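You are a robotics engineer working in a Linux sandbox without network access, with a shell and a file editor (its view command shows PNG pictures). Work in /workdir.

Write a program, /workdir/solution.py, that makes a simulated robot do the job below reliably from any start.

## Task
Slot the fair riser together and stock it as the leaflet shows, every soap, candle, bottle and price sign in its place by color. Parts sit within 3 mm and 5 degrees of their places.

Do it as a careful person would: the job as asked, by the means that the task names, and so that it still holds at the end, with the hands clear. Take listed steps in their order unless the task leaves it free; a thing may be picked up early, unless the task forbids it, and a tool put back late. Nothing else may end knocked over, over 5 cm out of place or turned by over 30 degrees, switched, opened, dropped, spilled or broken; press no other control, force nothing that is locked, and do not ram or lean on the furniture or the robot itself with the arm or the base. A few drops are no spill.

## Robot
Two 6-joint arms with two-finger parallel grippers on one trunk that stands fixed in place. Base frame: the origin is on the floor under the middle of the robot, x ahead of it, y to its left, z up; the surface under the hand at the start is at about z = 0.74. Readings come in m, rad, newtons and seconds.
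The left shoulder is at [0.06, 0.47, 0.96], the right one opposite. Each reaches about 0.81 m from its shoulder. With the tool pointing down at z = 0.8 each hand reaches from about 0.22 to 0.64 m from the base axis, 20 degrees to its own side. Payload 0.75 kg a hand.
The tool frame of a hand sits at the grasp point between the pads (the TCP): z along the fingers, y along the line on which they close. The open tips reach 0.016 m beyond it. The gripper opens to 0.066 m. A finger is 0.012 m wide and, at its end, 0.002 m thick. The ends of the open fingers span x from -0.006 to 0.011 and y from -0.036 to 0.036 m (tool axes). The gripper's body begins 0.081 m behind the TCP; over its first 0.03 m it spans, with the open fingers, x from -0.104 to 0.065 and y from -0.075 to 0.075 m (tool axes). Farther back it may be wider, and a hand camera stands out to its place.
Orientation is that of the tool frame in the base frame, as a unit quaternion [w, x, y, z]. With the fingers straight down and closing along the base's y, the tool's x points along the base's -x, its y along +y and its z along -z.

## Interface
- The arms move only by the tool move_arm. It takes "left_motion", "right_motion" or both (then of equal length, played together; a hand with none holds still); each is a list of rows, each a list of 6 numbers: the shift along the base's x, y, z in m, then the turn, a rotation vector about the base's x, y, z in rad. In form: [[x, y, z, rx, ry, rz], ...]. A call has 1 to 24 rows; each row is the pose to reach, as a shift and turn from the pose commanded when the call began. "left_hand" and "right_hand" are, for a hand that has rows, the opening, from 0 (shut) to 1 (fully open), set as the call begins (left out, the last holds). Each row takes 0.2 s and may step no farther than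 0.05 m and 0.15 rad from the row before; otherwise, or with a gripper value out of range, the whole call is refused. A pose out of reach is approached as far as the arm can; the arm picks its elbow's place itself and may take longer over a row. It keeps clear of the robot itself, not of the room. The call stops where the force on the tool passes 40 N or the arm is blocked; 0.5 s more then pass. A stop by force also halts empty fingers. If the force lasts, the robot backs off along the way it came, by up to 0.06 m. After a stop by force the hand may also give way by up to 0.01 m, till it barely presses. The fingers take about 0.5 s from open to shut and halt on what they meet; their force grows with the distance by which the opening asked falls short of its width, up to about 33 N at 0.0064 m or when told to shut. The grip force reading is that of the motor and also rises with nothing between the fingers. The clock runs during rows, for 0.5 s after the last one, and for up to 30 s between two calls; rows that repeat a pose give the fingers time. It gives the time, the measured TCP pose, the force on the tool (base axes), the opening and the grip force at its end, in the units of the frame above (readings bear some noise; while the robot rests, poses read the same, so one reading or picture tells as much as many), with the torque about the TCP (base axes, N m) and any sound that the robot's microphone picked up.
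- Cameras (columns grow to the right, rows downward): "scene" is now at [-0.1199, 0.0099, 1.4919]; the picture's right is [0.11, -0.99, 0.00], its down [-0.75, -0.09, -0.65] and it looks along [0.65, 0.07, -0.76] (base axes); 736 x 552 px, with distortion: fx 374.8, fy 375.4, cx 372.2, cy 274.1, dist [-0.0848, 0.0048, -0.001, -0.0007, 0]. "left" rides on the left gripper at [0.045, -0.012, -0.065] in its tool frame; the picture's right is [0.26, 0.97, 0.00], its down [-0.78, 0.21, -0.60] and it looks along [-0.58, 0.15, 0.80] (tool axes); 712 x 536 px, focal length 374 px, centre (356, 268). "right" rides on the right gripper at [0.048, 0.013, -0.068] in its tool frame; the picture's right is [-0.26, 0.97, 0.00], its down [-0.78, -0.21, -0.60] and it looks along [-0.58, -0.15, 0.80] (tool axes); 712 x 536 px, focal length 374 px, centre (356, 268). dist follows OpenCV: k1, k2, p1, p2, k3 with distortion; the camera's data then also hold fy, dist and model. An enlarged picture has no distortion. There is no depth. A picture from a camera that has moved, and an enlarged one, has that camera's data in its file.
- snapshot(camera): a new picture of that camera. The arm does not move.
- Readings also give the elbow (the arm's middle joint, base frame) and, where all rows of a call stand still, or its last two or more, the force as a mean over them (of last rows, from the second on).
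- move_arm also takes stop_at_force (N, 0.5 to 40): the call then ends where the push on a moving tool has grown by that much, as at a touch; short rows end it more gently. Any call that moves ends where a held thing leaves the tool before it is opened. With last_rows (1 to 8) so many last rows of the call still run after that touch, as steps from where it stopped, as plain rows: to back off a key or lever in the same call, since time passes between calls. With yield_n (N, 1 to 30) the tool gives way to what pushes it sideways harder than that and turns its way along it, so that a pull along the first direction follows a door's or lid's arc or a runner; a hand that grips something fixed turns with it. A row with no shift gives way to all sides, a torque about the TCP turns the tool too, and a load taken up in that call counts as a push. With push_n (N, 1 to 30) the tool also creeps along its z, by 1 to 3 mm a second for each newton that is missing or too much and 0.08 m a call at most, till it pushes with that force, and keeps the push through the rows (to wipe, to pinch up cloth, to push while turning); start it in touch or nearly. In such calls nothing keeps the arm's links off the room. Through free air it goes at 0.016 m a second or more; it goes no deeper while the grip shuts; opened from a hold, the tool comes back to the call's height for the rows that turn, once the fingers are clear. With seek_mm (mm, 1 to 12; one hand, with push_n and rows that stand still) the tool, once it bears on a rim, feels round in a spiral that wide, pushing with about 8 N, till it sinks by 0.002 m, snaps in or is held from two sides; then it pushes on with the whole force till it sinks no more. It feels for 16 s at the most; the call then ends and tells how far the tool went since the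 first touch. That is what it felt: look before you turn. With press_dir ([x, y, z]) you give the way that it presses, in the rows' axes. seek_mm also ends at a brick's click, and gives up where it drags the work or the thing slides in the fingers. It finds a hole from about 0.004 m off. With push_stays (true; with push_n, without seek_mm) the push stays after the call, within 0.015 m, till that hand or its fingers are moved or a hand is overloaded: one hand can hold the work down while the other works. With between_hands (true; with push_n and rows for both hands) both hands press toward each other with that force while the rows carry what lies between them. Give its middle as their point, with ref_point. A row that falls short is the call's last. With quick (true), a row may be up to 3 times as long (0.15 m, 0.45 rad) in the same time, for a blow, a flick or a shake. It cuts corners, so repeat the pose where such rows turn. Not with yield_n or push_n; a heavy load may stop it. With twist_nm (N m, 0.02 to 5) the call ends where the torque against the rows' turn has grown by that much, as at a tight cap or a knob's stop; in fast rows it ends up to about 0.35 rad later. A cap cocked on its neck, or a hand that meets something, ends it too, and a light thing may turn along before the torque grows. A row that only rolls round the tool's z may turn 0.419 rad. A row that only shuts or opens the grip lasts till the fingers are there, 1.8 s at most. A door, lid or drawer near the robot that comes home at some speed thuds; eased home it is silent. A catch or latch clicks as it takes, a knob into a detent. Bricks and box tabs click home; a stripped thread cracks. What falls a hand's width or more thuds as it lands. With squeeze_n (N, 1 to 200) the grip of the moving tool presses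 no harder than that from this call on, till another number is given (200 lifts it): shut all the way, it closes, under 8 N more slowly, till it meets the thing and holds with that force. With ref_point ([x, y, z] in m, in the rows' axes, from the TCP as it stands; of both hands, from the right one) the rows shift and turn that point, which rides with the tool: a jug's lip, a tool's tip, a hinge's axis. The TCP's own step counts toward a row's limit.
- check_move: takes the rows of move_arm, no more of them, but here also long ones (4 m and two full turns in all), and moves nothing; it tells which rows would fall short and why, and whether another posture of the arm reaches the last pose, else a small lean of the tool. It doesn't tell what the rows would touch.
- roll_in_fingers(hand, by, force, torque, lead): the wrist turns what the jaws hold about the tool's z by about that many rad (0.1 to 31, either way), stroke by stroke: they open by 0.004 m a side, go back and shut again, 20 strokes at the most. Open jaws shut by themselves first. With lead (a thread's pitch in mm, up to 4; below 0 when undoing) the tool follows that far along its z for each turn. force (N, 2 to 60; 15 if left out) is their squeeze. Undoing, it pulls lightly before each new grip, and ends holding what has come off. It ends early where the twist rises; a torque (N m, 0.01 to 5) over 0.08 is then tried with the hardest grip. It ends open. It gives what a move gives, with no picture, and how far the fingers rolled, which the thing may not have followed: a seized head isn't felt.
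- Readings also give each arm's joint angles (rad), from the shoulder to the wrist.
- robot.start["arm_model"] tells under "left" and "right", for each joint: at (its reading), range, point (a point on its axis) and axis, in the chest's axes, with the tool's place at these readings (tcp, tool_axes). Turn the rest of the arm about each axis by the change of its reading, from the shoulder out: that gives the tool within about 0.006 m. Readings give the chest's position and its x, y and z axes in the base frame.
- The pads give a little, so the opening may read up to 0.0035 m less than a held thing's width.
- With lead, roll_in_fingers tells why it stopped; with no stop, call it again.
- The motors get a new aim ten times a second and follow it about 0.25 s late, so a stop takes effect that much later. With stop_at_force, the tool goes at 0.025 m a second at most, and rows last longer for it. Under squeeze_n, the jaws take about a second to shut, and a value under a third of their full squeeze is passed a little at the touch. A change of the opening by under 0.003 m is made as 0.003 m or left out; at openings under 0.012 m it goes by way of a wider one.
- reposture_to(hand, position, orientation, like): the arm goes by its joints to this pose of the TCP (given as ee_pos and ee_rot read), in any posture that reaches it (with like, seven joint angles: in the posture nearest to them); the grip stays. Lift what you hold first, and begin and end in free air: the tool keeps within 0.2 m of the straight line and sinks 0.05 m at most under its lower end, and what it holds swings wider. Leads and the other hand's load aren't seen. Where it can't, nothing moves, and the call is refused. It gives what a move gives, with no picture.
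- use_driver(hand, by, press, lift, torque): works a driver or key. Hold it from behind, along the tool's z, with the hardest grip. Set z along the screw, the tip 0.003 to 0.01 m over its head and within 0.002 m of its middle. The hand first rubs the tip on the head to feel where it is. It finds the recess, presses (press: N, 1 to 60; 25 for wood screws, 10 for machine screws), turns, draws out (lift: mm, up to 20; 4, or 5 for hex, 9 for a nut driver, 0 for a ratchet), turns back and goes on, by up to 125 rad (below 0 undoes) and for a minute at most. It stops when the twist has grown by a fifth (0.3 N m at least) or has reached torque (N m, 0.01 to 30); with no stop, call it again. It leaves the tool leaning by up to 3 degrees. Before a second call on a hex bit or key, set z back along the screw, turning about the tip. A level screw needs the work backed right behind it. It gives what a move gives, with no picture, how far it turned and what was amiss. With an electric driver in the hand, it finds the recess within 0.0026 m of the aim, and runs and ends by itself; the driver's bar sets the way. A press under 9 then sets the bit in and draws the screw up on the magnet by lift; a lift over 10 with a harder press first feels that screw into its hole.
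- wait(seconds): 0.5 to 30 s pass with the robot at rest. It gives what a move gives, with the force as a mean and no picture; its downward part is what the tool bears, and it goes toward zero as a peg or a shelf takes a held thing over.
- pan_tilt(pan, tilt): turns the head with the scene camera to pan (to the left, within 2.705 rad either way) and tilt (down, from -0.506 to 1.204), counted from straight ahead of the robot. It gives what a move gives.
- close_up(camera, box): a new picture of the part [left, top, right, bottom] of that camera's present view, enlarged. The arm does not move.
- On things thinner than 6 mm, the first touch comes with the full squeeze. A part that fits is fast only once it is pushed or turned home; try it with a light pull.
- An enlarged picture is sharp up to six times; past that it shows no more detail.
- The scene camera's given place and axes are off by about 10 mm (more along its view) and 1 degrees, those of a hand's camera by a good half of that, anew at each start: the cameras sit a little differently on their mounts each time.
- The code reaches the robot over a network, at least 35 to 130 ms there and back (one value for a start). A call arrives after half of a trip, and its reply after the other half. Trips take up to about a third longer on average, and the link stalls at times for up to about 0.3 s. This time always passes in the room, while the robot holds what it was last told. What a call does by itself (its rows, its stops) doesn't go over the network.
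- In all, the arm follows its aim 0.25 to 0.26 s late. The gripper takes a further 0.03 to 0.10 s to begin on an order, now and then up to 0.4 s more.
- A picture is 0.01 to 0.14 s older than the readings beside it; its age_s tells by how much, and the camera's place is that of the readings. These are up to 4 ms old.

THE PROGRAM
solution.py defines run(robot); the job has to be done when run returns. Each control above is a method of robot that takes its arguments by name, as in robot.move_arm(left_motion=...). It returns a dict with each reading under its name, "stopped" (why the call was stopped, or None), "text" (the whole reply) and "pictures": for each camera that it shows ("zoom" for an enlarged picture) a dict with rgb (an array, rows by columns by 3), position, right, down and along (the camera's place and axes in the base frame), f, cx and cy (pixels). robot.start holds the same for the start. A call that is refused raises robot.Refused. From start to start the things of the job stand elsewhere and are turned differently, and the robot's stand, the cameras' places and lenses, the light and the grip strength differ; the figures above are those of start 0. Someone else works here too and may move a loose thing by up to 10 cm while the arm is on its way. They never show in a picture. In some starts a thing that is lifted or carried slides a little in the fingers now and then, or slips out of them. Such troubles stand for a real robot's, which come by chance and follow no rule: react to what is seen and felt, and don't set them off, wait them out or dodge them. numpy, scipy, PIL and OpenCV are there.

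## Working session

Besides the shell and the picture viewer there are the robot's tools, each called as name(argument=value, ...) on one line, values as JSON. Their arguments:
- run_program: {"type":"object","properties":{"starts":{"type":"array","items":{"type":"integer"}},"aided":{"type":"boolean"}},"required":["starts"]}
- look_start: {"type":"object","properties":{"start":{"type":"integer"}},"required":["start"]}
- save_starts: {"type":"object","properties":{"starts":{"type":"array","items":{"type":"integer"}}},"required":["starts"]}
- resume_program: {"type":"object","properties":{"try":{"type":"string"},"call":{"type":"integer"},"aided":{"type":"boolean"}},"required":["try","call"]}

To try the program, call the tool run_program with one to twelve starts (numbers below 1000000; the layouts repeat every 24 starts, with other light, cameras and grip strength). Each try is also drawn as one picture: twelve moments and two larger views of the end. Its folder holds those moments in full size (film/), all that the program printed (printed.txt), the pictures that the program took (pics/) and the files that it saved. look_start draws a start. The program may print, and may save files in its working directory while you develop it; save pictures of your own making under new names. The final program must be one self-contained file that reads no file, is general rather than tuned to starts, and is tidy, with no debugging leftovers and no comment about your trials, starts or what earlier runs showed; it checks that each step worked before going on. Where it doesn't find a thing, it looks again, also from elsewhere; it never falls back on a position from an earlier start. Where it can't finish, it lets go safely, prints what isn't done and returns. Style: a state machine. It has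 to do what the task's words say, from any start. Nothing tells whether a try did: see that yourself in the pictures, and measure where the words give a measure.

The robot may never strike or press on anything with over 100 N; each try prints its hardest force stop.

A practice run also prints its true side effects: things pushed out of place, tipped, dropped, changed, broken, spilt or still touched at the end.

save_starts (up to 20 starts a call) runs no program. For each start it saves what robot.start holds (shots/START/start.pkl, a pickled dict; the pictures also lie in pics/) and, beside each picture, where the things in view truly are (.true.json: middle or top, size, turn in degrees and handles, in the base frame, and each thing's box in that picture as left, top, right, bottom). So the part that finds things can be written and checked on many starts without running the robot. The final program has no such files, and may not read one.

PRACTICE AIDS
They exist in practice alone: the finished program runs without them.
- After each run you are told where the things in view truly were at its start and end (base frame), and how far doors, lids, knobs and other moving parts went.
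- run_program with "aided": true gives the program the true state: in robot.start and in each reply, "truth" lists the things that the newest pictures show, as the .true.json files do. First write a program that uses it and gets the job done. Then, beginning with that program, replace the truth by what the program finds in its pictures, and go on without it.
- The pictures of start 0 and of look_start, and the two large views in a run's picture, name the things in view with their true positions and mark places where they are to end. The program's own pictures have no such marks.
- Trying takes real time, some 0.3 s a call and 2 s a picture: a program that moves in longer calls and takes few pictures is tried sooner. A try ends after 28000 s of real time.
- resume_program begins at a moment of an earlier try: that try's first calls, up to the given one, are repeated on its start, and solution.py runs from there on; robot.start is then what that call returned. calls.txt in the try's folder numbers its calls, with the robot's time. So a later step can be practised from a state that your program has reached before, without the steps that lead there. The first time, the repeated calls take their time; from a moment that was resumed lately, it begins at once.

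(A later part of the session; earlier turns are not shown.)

View /workdir/v/all0.png

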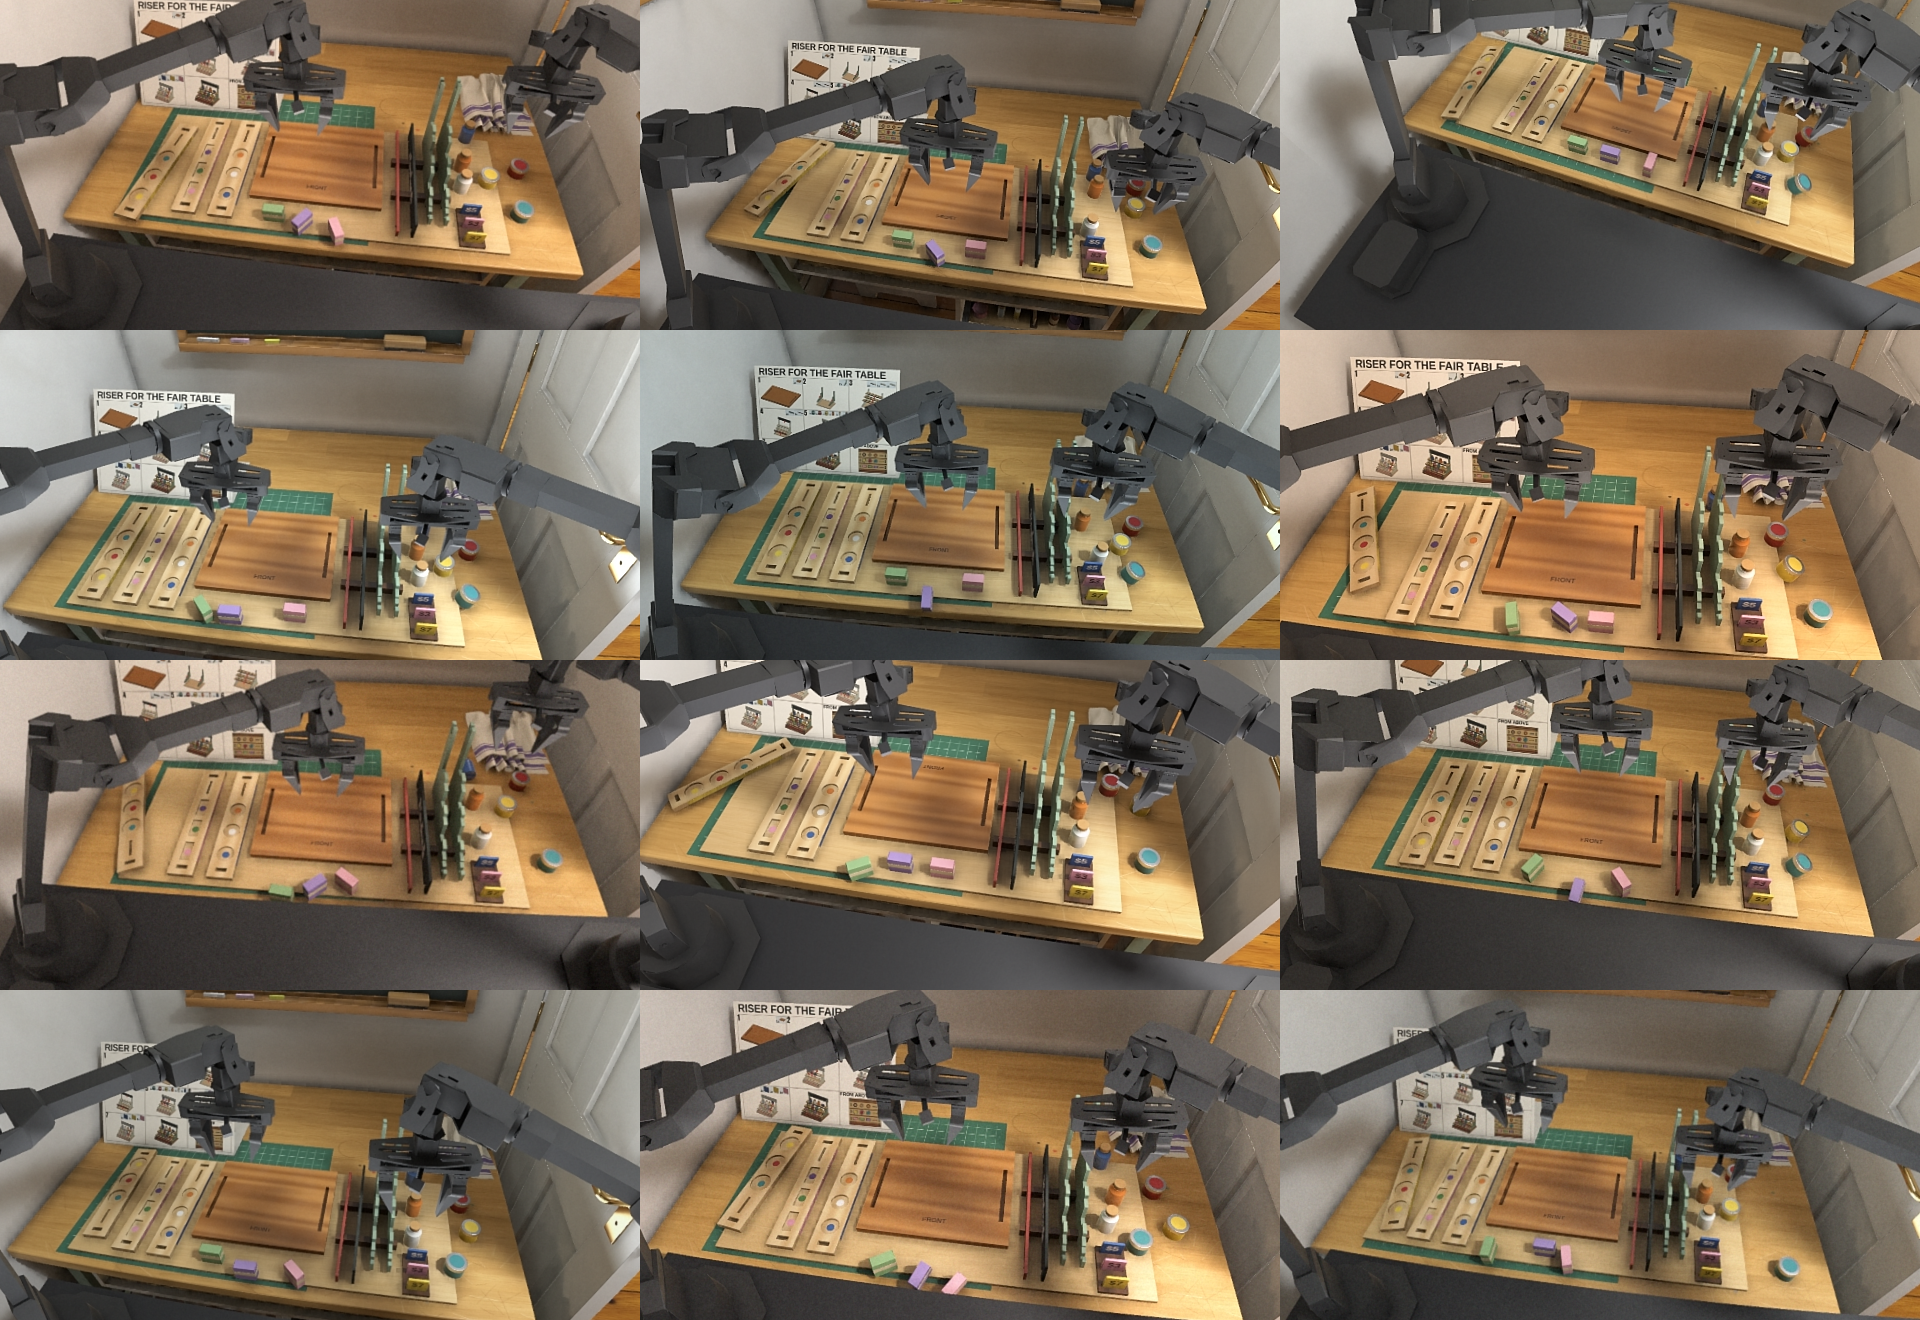

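View /workdir/v/all1.png

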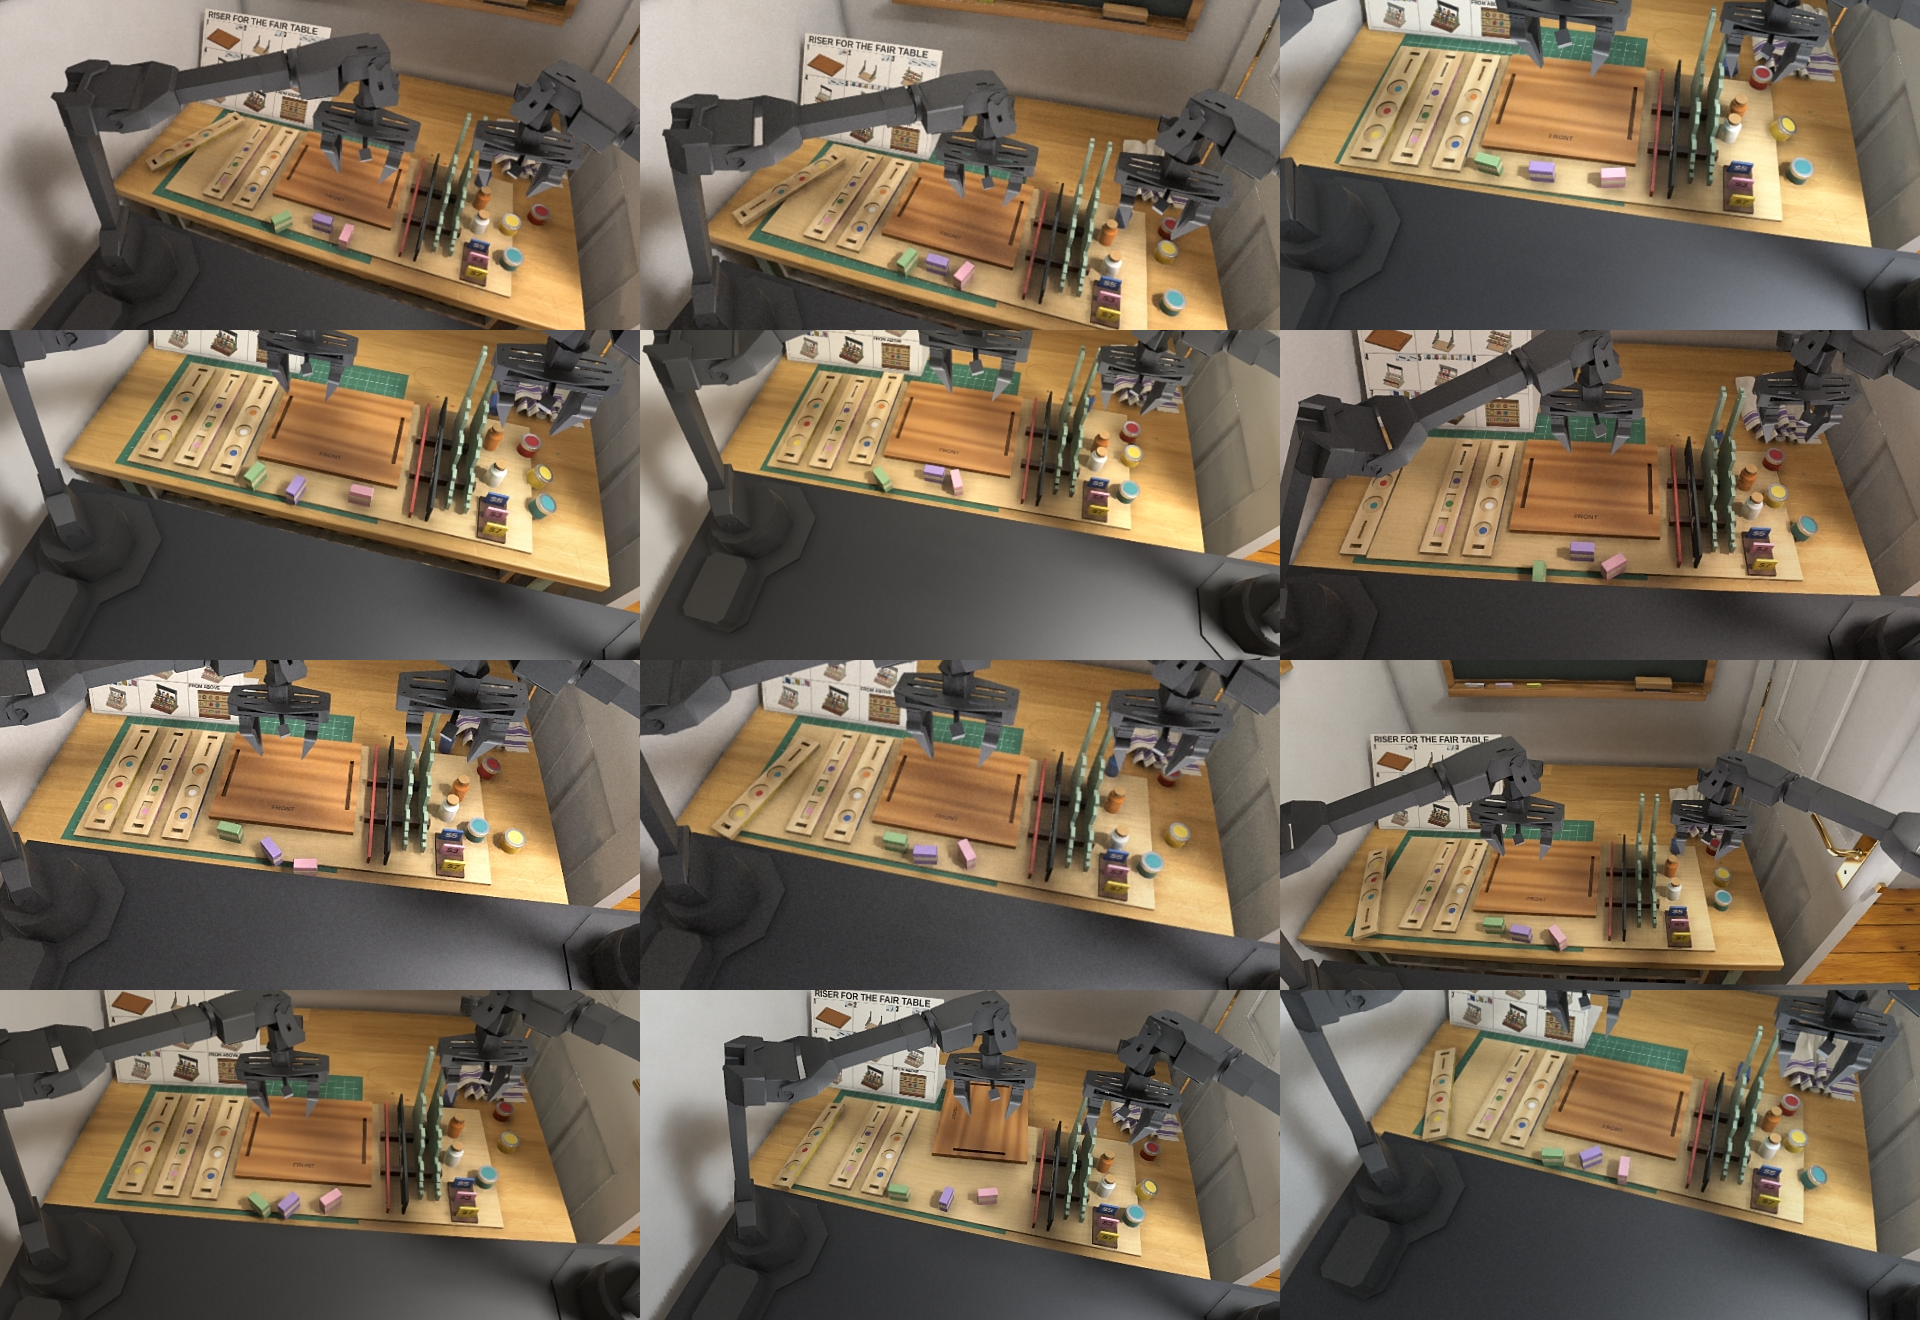

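```bash
cd /workdir; tail -n +129 /tmp/lay.txt | grep -v -e 'price sign' -e 'front rail' -e 'header'
```

```text
== start 8 base [0.45, 0.096, 0.756] -90.0
   bottle shelf             [-0.035  0.21   0.755] 0.0 0  
   candle shelf             [-0.045  0.378  0.755] 2.0 0  
   green guest soap         [-0.178  0.109  0.77 ] -28.0 0  
   pink guest soap          [-0.185 -0.074  0.77 ] 38.0 0  
   purple guest soap        [-0.216  0.01   0.767] 171.0 20  
   red travel candle        [ 0.108 -0.42   0.766] -124.0 0  
   soap shelf               [-0.035  0.298  0.755] 0.0 0  
   stepped side             [-0.032 -0.297  0.861] 0.0 0  
   stepped side             [-0.032 -0.26   0.861] 0.0 0  
   teal travel candle       [-0.089 -0.451  0.763] -92.0 20  
   yellow travel candle     [ 0.006 -0.463  0.761] 77.0 13  
== start 9 base [0.5, 0.246, 0.756] -90.0
   bottle shelf             [-0.035  0.21   0.755] 0.0 0  
   candle shelf             [-0.013  0.395  0.755] -177.0 0  
   green guest soap         [-0.175  0.085  0.77 ] -90.0 0  
   pink guest soap          [-0.196 -0.102  0.77 ] 47.0 0  
   purple guest soap        [-0.202  0.     0.77 ] -88.0 0  
   red travel candle        [ 0.066 -0.471  0.757] -138.0 0  
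   soap shelf               [-0.035  0.298  0.755] 0.0 0  
   stepped side             [-0.032 -0.297  0.861] 0.0 0  
   stepped side             [-0.032 -0.26   0.861] 0.0 0  
   teal travel candle       [-0.127 -0.438  0.766] -30.0 0  
   yellow travel candle     [-0.022 -0.484  0.757] 88.0 0  
== start 10 base [0.45, 0.146, 0.756] -90.0
   bottle shelf             [-0.035  0.21   0.755] 0.0 0  
   candle shelf             [-0.01   0.404  0.755] 172.0 0  
   green guest soap         [-0.202  0.076  0.77 ] 122.0 0  
   pink guest soap          [-0.226 -0.063  0.765] 144.0 17  
   purple guest soap        [-0.215  0.003  0.768] 155.0 20  
   red travel candle        [ 0.061 -0.469  0.757] -87.0 0  
   soap shelf               [-0.035  0.298  0.755] 0.0 0  
   stepped side             [-0.032 -0.297  0.861] 0.0 0  
   stepped side             [-0.032 -0.26   0.861] 0.0 0  
   teal travel candle       [-0.091 -0.413  0.766] -90.0 0  
   yellow travel candle     [-0.041 -0.498  0.757] 0.0 0  
== start 11 base [0.456, 0.18, 0.756] -91.0
   bottle shelf             [-0.032  0.21   0.755] -1.0 0  
   candle shelf             [-0.024  0.409  0.755] 14.0 0  
   green guest soap         [-0.197  0.122  0.77 ] -178.0 0  
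   pink guest soap          [-0.195 -0.05   0.77 ] -164.0 0  
   purple guest soap        [-0.174  0.002  0.77 ] -91.0 0  
   red travel candle        [ 0.099 -0.438  0.766] 24.0 0  
   soap shelf               [-0.032  0.298  0.755] -1.0 0  
   stepped side             [-0.034 -0.297  0.861] -1.0 0  
   stepped side             [-0.033 -0.26   0.861] -1.0 0  
   teal travel candle       [-0.155 -0.527  0.757] 31.0 0  
   yellow travel candle     [-0.016 -0.413  0.766] -91.0 0  
== start 12 base [0.511, 0.196, 0.756] -90.0
   bottle shelf             [-0.034  0.211  0.755] 0.0 0  
   candle shelf             [-0.015  0.457  0.754] -29.0 4  
   green guest soap         [-0.203  0.095  0.77 ] 141.0 0  
   pink guest soap          [-0.192 -0.062  0.77 ] 177.0 0  
   purple guest soap        [-0.175  0.001  0.77 ] -90.0 0  
   red travel candle        [ 0.035 -0.499  0.757] 157.0 0  
   soap shelf               [-0.033  0.299  0.755] 0.0 0  
   stepped side             [-0.034 -0.296  0.861] 0.0 0  
   stepped side             [-0.034 -0.259  0.861] 0.0 0  
   teal travel candle       [-0.125 -0.43   0.766] 139.0 0  
   yellow travel candle     [-0.029 -0.425  0.766] 178.0 0  
== start 13 base [0.507, 0.2, 0.756] -91.0
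   bottle shelf             [-0.029  0.211  0.755] -1.0 0  
   candle shelf             [-0.045  0.452  0.754] 153.0 5  
   green guest soap         [-0.186  0.068  0.77 ] 165.0 0  
   pink guest soap          [-0.185 -0.057  0.77 ] 158.0 0  
   purple guest soap        [-0.175  0.005  0.77 ] -91.0 0  
   red travel candle        [ 0.077 -0.494  0.757] 172.0 0  
   soap shelf               [-0.027  0.299  0.755] -1.0 0  
   stepped side             [-0.039 -0.296  0.861] -1.0 0  
   stepped side             [-0.038 -0.259  0.861] -1.0 0  
   teal travel candle       [-0.126 -0.485  0.757] -87.0 0  
   yellow travel candle     [ 0.002 -0.48   0.757] 87.0 0  
== start 14 base [0.443, 0.163, 0.756] -89.0
   bottle shelf             [-0.038  0.209  0.755] 1.0 0  
   candle shelf             [-0.041  0.385  0.755] 1.0 0  
   green guest soap         [-0.175  0.12   0.77 ] 83.0 0  
   pink guest soap          [-0.167 -0.118  0.77 ] -78.0 0  
   purple guest soap        [-0.175  0.015  0.77 ] -86.0 0  
   red travel candle        [ 0.141 -0.409  0.766] 90.0 0  
   soap shelf               [-0.04   0.297  0.755] 1.0 0  
   stepped side             [-0.026 -0.298  0.861] 1.0 0  
   stepped side             [-0.026 -0.261  0.861] 1.0 0  
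   teal travel candle       [-0.087 -0.48   0.757] -10.0 0  
   yellow travel candle     [ 0.009 -0.451  0.763] 166.0 20  
== start 15 base [0.5, 0.146, 0.756] -90.0
   bottle shelf             [-0.035  0.21   0.755] 0.0 0  
   candle shelf             [-0.035  0.386  0.755] 0.0 0  
   green guest soap         [-0.186  0.136  0.77 ] -19.0 0  
   pink guest soap          [-0.175 -0.085  0.77 ] -90.0 0  
   purple guest soap        [-0.196  0.045  0.77 ] 166.0 0  
   red travel candle        [ 0.057 -0.428  0.766] -7.0 0  
   soap shelf               [-0.035  0.298  0.755] 0.0 0  
   stepped side             [-0.032 -0.297  0.861] 0.0 0  
   stepped side             [-0.032 -0.26   0.861] 0.0 0  
   teal travel candle       [-0.099 -0.455  0.762] -84.0 17  
   yellow travel candle     [-0.023 -0.451  0.763] -133.0 20  
== start 16 base [0.451, 0.157, 0.756] -90.0
   bottle shelf             [-0.004  0.209  0.755] 1.0 0  
   candle shelf             [-0.034  0.386  0.755] 0.0 0  
   green guest soap         [-0.198  0.133  0.77 ] -131.0 0  
   pink guest soap          [-0.174 -0.036  0.77 ] 24.0 0  
   purple guest soap        [-0.162  0.018  0.77 ] 89.0 0  
   red travel candle        [ 0.059 -0.437  0.766] 15.0 0  
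   soap shelf               [-0.034  0.298  0.755] 0.0 0  
   stepped side             [-0.032 -0.297  0.861] 0.0 0  
   stepped side             [-0.032 -0.26   0.861] 0.0 0  
   teal travel candle       [-0.121 -0.426  0.766] -37.0 0  
   yellow travel candle     [-0.017 -0.438  0.766] -23.0 0  
== start 17 base [0.45, 0.046, 0.756] -90.0
   bottle shelf             [-0.035  0.21   0.755] 0.0 0  
   candle shelf             [-0.045  0.471  0.746] -180.0 0  
   green guest soap         [-0.226  0.078  0.765] -179.0 17  
   pink guest soap          [-0.204 -0.062  0.77 ] -55.0 0  
   purple guest soap        [-0.175  0.     0.77 ] -90.0 0  
   red travel candle        [ 0.095 -0.429  0.766] -50.0 0  
   soap shelf               [-0.035  0.298  0.755] 0.0 0  
   stepped side             [-0.032 -0.297  0.861] 0.0 0  
   stepped side             [-0.032 -0.26   0.861] 0.0 0  
   teal travel candle       [-0.092 -0.46   0.761] 76.0 14  
   yellow travel candle     [-0.013 -0.413  0.766] -90.0 0  
== start 18 base [0.449, 0.146, 0.756] -90.0
   bottle shelf             [-0.034  0.21   0.755] 0.0 0  
   candle shelf             [-0.034  0.386  0.755] 0.0 0  
   green guest soap         [-0.165  0.095  0.77 ] 83.0 0  
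   pink guest soap          [-0.221 -0.068  0.761] 97.0 0  
   purple guest soap        [-0.198  0.003  0.77 ] 44.0 0  
   red travel candle        [ 0.092 -0.458  0.762] 147.0 15  
   soap shelf               [-0.034  0.298  0.755] 0.0 0  
   stepped side             [-0.031 -0.297  0.861] 0.0 0  
   stepped side             [-0.031 -0.26   0.861] 0.0 0  
   teal travel candle       [-0.09  -0.413  0.766] -90.0 0  
   yellow travel candle     [-0.103 -0.49   0.757] 21.0 0  
== start 19 base [0.45, 0.146, 0.756] -90.0
   bottle shelf             [-0.035  0.21   0.755] 0.0 0  
   candle shelf             [-0.077  0.424  0.755] -15.0 0  
   green guest soap         [-0.175  0.085  0.77 ] -90.0 0  
   pink guest soap          [-0.172 -0.06   0.77 ] 36.0 0  
   purple guest soap        [-0.19   0.019  0.77 ] 100.0 0  
   red travel candle        [ 0.146 -0.489  0.757] 175.0 0  
   soap shelf               [-0.035  0.298  0.755] 0.0 0  
   stepped side             [-0.032 -0.297  0.861] 0.0 0  
   stepped side             [-0.032 -0.26   0.861] 0.0 0  
   teal travel candle       [-0.118 -0.426  0.766] -96.0 0  
   yellow travel candle     [-0.026 -0.493  0.757] 21.0 0  
== start 20 base [0.5, 0.196, 0.756] -90.0
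   bottle shelf             [-0.035  0.21   0.755] 0.0 0  
   candle shelf             [-0.075  0.458  0.753] -158.0 5  
   green guest soap         [-0.175  0.085  0.77 ] -90.0 0  
   pink guest soap          [-0.197 -0.07   0.77 ] 41.0 0  
   purple guest soap        [-0.192  0.017  0.77 ] -97.0 0  
   red travel candle        [ 0.125 -0.494  0.757] -54.0 0  
   soap shelf               [-0.035  0.298  0.755] 0.0 0  
   stepped side             [-0.032 -0.297  0.861] 0.0 0  
   stepped side             [-0.032 -0.26   0.861] 0.0 0  
   teal travel candle       [-0.069 -0.479  0.757] 90.0 0  
   yellow travel candle     [ 0.009 -0.494  0.757] -134.0 0  
== start 21 base [0.45, 0.096, 0.756] -90.0
   bottle shelf             [-0.035  0.21   0.755] 0.0 0  
   candle shelf             [-0.035  0.386  0.755] 0.0 0  
   green guest soap         [-0.202  0.082  0.77 ] -129.0 0  
   pink guest soap          [-0.181 -0.068  0.77 ] 131.0 0  
   purple guest soap        [-0.198  0.019  0.77 ] -38.0 0  
   red travel candle        [ 0.125 -0.497  0.757] 106.0 0  
   soap shelf               [-0.035  0.298  0.755] 0.0 0  
   stepped side             [-0.032 -0.297  0.861] 0.0 0  
   stepped side             [-0.032 -0.26   0.861] 0.0 0  
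   teal travel candle       [-0.091 -0.413  0.766] -90.0 0  
   yellow travel candle     [ 0.02  -0.49   0.757] -22.0 0  
== start 22 base [0.582, 0.135, 0.756] -174.0
   bottle shelf             [-0.167  0.221  0.755] 0.0 0  
   candle shelf             [-0.199  0.457  0.754] -2.0 13  
   green guest soap         [-0.311  0.15   0.77 ] -86.0 0  
   pink guest soap          [-0.272 -0.06   0.77 ] 108.0 0  
   purple guest soap        [-0.302  0.033  0.77 ] 173.0 0  
   red travel candle        [-0.024 -0.471  0.757] -162.0 0  
   soap shelf               [-0.167  0.309  0.755] 0.0 0  
   stepped side             [-0.164 -0.286  0.861] 0.0 0  
   stepped side             [-0.164 -0.249  0.861] 0.0 0  
   teal travel candle       [-0.247 -0.408  0.766] 88.0 0  
   yellow travel candle     [-0.161 -0.447  0.762] -174.0 15  
== start 23 base [0.45, 0.146, 0.756] -90.0
   bottle shelf             [-0.035  0.21   0.755] 0.0 0  
   candle shelf             [-0.081  0.456  0.754] 24.0 5  
   green guest soap         [-0.201  0.105  0.77 ] 103.0 0  
   pink guest soap          [-0.193 -0.052  0.77 ] -173.0 0  
   purple guest soap        [-0.181  0.025  0.77 ] 130.0 0  
   red travel candle        [ 0.093 -0.397  0.766] 64.0 0  
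   soap shelf               [-0.035  0.298  0.755] 0.0 0  
   stepped side             [-0.032 -0.297  0.861] 0.0 0  
   stepped side             [-0.032 -0.26   0.861] 0.0 0  
   teal travel candle       [-0.097 -0.455  0.762] 61.0 17  
   yellow travel candle     [-0.013 -0.413  0.766] -90.0 0  
```

```bash
cd /workdir; cat > solution.py <<'E'
import numpy as np
from PIL import Image
def run(robot):
    print([m for m in dir(robot) if not m.startswith('_')])
    r=robot.start
    # swing both arms outwards
    n=10
    L=[[ -0.05*i/n, 0.40*i/n, 0.05*i/n,0,0,0] for i in range(1,n+1)]
    R=[[ -0.10*i/n, -0.25*i/n, 0.05*i/n,0,0,0] for i in range(1,n+1)]
    r=robot.move_arm(left_motion=L,right_motion=R)
    print(r['text'], r.keys())
    r=robot.snapshot(camera='scene')
    print(r['text'], r.keys())
    def cu(name,cam,box):
        r=robot.close_up(camera=cam,box=box)
        p=r['pictures']['zoom']
        print(name,{k:(v if k!='rgb' else v.shape) for k,v in p.items()})
        print(r['text'])
        Image.fromarray(p['rgb']).save(name+'.png')
    cu('leaf','scene',[170,100,340,228])
    cu('leafa','scene',[175,105,265,172])
    cu('leafb','scene',[245,105,335,172])
    cu('leafc','scene',[175,160,265,227])
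    cu('leafd','scene',[245,160,335,227])
    cu('shelves','scene',[150,210,330,345])
    cu('base','scene',[280,220,460,355])
    cu('rack','scene',[400,180,630,365])
E
```

```text
(no output)
```

run_program(starts=[0])

```text
start 0: the program ran to its end; ended at 6 s after 10 calls; force stops 0; side effects: none; picture: runs/004_start0/film.png
truly, at the start (base frame, m): riser base middle [0.5, 0.096, 0.756], turned -90.0 degrees; stepped side middle [0.468, -0.164, 0.861], turned 0.0 degrees; stepped side middle [0.468, -0.201, 0.861], turned 0.0 degrees; front rail middle [0.465, -0.094, 0.762], turned 0.0 degrees; header sign middle [0.465, -0.128, 0.777], turned 0.0 degrees; soap shelf middle [0.465, 0.394, 0.755], turned 0.0 degrees; pink guest soap middle [0.296, 0.039, 0.77], turned 25.0 degrees; green guest soap middle [0.325, 0.181, 0.77], turned -90.0 degrees; purple guest soap middle [0.311, 0.114, 0.77], turned 144.0 degrees; pink price sign middle [0.349, -0.259, 0.771], turned -90.0 degrees; candle shelf middle [0.431, 0.501, 0.755], turned -9.0 degrees; yellow travel candle middle [0.487, -0.317, 0.766], turned -90.0 degrees; red travel candle middle [0.534, -0.403, 0.757], turned 14.0 degrees; teal travel candle middle [0.402, -0.386, 0.757], turned 162.0 degrees; yellow price sign middle [0.313, -0.259, 0.771], turned -90.0 degrees; bottle shelf middle [0.465, 0.306, 0.755], turned 0.0 degrees
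truly, at the end (base frame, m): riser base middle [0.5, 0.096, 0.756], turned -90.0 degrees; stepped side middle [0.468, -0.164, 0.861], turned 0.0 degrees; stepped side middle [0.468, -0.201, 0.861], turned 0.0 degrees; front rail middle [0.465, -0.094, 0.762], turned 0.0 degrees; header sign middle [0.465, -0.128, 0.777], turned 0.0 degrees; soap shelf middle [0.465, 0.394, 0.755], turned 0.0 degrees; pink guest soap middle [0.296, 0.039, 0.77], turned 25.0 degrees; green guest soap middle [0.325, 0.181, 0.77], turned -90.0 degrees; purple guest soap middle [0.311, 0.114, 0.77], turned 144.0 degrees; pink price sign middle [0.349, -0.259, 0.771], turned -90.0 degrees; candle shelf middle [0.431, 0.501, 0.755], turned -9.0 degrees; yellow travel candle middle [0.487, -0.317, 0.766], turned -90.0 degrees; red travel candle middle [0.534, -0.403, 0.757], turned 14.0 degrees; teal travel candle middle [0.402, -0.386, 0.757], turned 162.0 degrees; yellow price sign middle [0.313, -0.259, 0.771], turned -90.0 degrees; bottle shelf middle [0.465, 0.306, 0.755], turned 0.0 degrees
leaf {'position': array([-0.1199,  0.0099,  1.4919]), 'right': array([ 0.1128, -0.9936,  0.    ]), 'down': array([-0.7514, -0.0853, -0.6543]), 'along': array([ 0.6501,  0.0738, -0.7562]), 'f': 1523.1, 'cx': 862.9, 'cy': 737.6, 'age_s': 0.028, 'rgb': (550, 736, 3)}
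4.06 times; it has an f, cx and cy of its own
leafa {'position': array([-0.1199,  0.0099,  1.4919]), 'right': array([ 0.1128, -0.9936,  0.    ]), 'down': array([-0.7514, -0.0853, -0.6543]), 'along': array([ 0.6501,  0.0738, -0.7562]), 'f': 2837.4, 'cx': 1556.6, 'cy': 1331.6, 'age_s': 0.02, 'rgb': (550, 736, 3)}
7.57 times; it has an f, cx and cy of its own
leafb {'position': array([-0.1199,  0.0099,  1.4919]), 'right': array([ 0.1128, -0.9936,  0.    ]), 'down': array([-0.7514, -0.0853, -0.6543]), 'along': array([ 0.6501,  0.0738, -0.7562]), 'f': 2919.0, 'cx': 1022.4, 'cy': 1349.5, 'age_s': 0.022, 'rgb': (550, 736, 3)}
7.79 times; it has an f, cx and cy of its own
leafc {'position': array([-0.1199,  0.0099,  1.4919]), 'right': array([ 0.1128, -0.9936,  0.    ]), 'down': array([-0.7514, -0.0853, -0.6543]), 'along': array([ 0.6501,  0.0738, -0.7562]), 'f': 2889.9, 'cx': 1568.9, 'cy': 910.3, 'age_s': 0.021, 'rgb': (550, 736, 3)}
7.71 times; it has an f, cx and cy of its own
leafd {'position': array([-0.1199,  0.0099,  1.4919]), 'right': array([ 0.1128, -0.9936,  0.    ]), 'down': array([-0.7514, -0.0853, -0.6543]), 'along': array([ 0.6501,  0.0738, -0.7562]), 'f': 2996.2, 'cx': 1033.9, 'cy': 926.4, 'age_s': 0.024, 'rgb': (550, 736, 3)}
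7.99 times; it has an f, cx and cy of its own
shelves {'position': array([-0.1199,  0.0099,  1.4919]), 'right': array([ 0.1128, -0.9936,  0.    ]), 'down': array([-0.7514, -0.0853, -0.6543]), 'along': array([ 0.6501,  0.0738, -0.7562]), 'f': 1469.5, 'cx': 901.4, 'cy': 260.5, 'age_s': 0.016, 'rgb': (550, 736, 3)}
3.92 times; it has an f, cx and cy of its own
base {'position': array([-0.1199,  0.0099,  1.4919]), 'right': array([ 0.1128, -0.9936,  0.    ]), 'down': array([-0.7514, -0.0853, -0.6543]), 'along': array([ 0.6501,  0.0738, -0.7562]), 'f': 1517.7, 'cx': 376.7, 'cy': 219.8, 'age_s': 0.042, 'rgb': (550, 736, 3)}
4.05 times; it has an f, cx and cy of its own
rack {'position': array([-0.1199,  0.0099,  1.4919]), 'right': array([ 0.1128, -0.9936,  0.    ]), 'down': array([-0.7514, -0.0853, -0.6543]), 'along': array([ 0.6501,  0.0738, -0.7562]), 'f': 1061.8, 'cx': -56.1, 'cy': 279.1, 'age_s': 0.018, 'rgb': (550, 736, 3)}
2.83 times; it has an f, cx and cy of its own
```

```bash
cd /workdir; ls -R runs/004_start0; cat runs/004_start0/calls.txt; head -30 runs/004_start0/printed.txt
```

```text
runs/004_start0:
base.png
calls.txt
film
film.png
leaf.png
leafa.png
leafb.png
leafc.png
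leafd.png
pics
printed.txt
rack.png
shelves.png
solution.py

runs/004_start0/film:
00_0s.png
01_0s.png
02_0s.png
03_3s.png
04_3s.png
05_3s.png
06_3s.png
07_3s.png
08_3s.png
09_6s.png
10_6s.png
11_6s.png

runs/004_start0/pics:
000_left.json
000_left.png
000_right.json
000_right.png
000_scene.json
000_scene.png
002_scene.json
002_scene.png
003_zoom.json
003_zoom.png
004_zoom.json
004_zoom.png
005_zoom.json
005_zoom.png
006_zoom.json
006_zoom.png
007_zoom.json
007_zoom.png
008_zoom.json
008_zoom.png
009_zoom.json
009_zoom.png
010_zoom.json
010_zoom.png
1 2.6 s move_arm
2 2.8 s snapshot
3 2.9 s close_up
4 3.2 s close_up
5 3.6 s close_up
6 4.0 s close_up
7 4.4 s close_up
8 4.7 s close_up
9 5.1 s close_up
10 5.5 s close_up
['Refused', 'start']
time: 2.6
left_ee_pos: [0.2844, 0.5143, 1.093]
left_ee_rot: [-0.011, 0.001, 1.0, -0.003]
left_contact_force: [0.0, 0.3, -6.7]
left_ft_torque: [0.0, -0.36, -0.01]
left_gripper_width: 0.066
left_finger_force: 0.1
left_joint angles: [-0.197, -0.408, 0.0, 1.866, 0.002, 1.709, -0.201]
left_elbow: [-0.003, 0.4569, 1.2588]
right_ee_pos: [0.2877, -0.5348, 1.0886]
right_ee_rot: [-0.006, 0.0, 1.0, 0.003]
right_contact_force: [4.6, -1.5, -1.1]
right_ft_torque: [0.03, -0.32, -0.02]
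right_gripper_width: 0.066
right_finger_force: 0.0
right_joint angles: [-0.281, -0.391, 0.0, 1.868, 0.003, 1.681, -0.281]
right_elbow: [0.0031, -0.4541, 1.2601]
left joints allow a turn about the tool's z of: [2.793, -3.142]
right joints allow a turn about the tool's z of: [3.316, -2.618]
chest position: [0.0, -0.0001, 0.96]
chest axes: [[1.0, 0.0, 0.0], [0.0, 1.0, 0.0], [0.0, 0.0, 1.0]]
head pan, tilt: [0.113, 0.857] dict_keys(['stopped', 'text', 'time', 'left_ee_pos', 'left_ee_rot', 'left_contact_force', 'left_ft_torque', 'left_gripper_width', 'left_finger_force', 'left_joint angles', 'left_elbow', 'right_ee_pos', 'right_ee_rot', 'right_contact_force', 'right_ft_torque', 'right_gripper_width', 'right_finger_force', 'right_joint angles', 'right_elbow', "left joints allow a turn about the tool's z of", "right joints allow a turn about the tool's z of", 'chest position', 'chest axes', 'head pan, tilt', 'pictures'])
taken dict_keys(['stopped', 'text', 'taken', 'pictures'])
leaf {'position': array([-0.1199,  0.0099,  1.4919]), 'right': array([ 0.1128, -0.9936,  0.    ]), 'down': array([-0.7514, -0.0853, -0.6543]), 'along': array([ 0.6501,  0.0738, -0.7562]), 'f': 1523.1, 'cx': 862.9, 'cy': 737.6, 'age_s': 0.028, 'rgb': (550, 736, 3)}
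4.06 times; it has an f, cx and cy of its own
leafa {'position': array([-0.1199,  0.0099,  1.4919]), 'right': array([ 0.1128, -0.9936,  0.    ]), 'down': array([-0.7514, -0.0853, -0.6543]), 'along': array([ 0.6501,  0.0738, -0.7562]), 'f': 2837.4, 'cx': 1556.6, 'cy': 1331.6, 'age_s': 0.02, 'rgb': (550, 736, 3)}
7.57 times; it has an f, cx and cy of its own
leafb {'position': array([-0.1199,  0.0099,  1.4919]), 'right': array([ 0.1128, -0.9936,  0.    ]), 'down': array([-0.7514, -0.0853, -0.6543]), 'along': array([ 0.6501,  0.0738, -0.7562]), 'f': 2919.0, 'cx': 1022.4, 'cy': 1349.5, 'age_s': 0.022, 'rgb': (550, 736, 3)}
7.79 times; it has an f, cx and cy of its own
```

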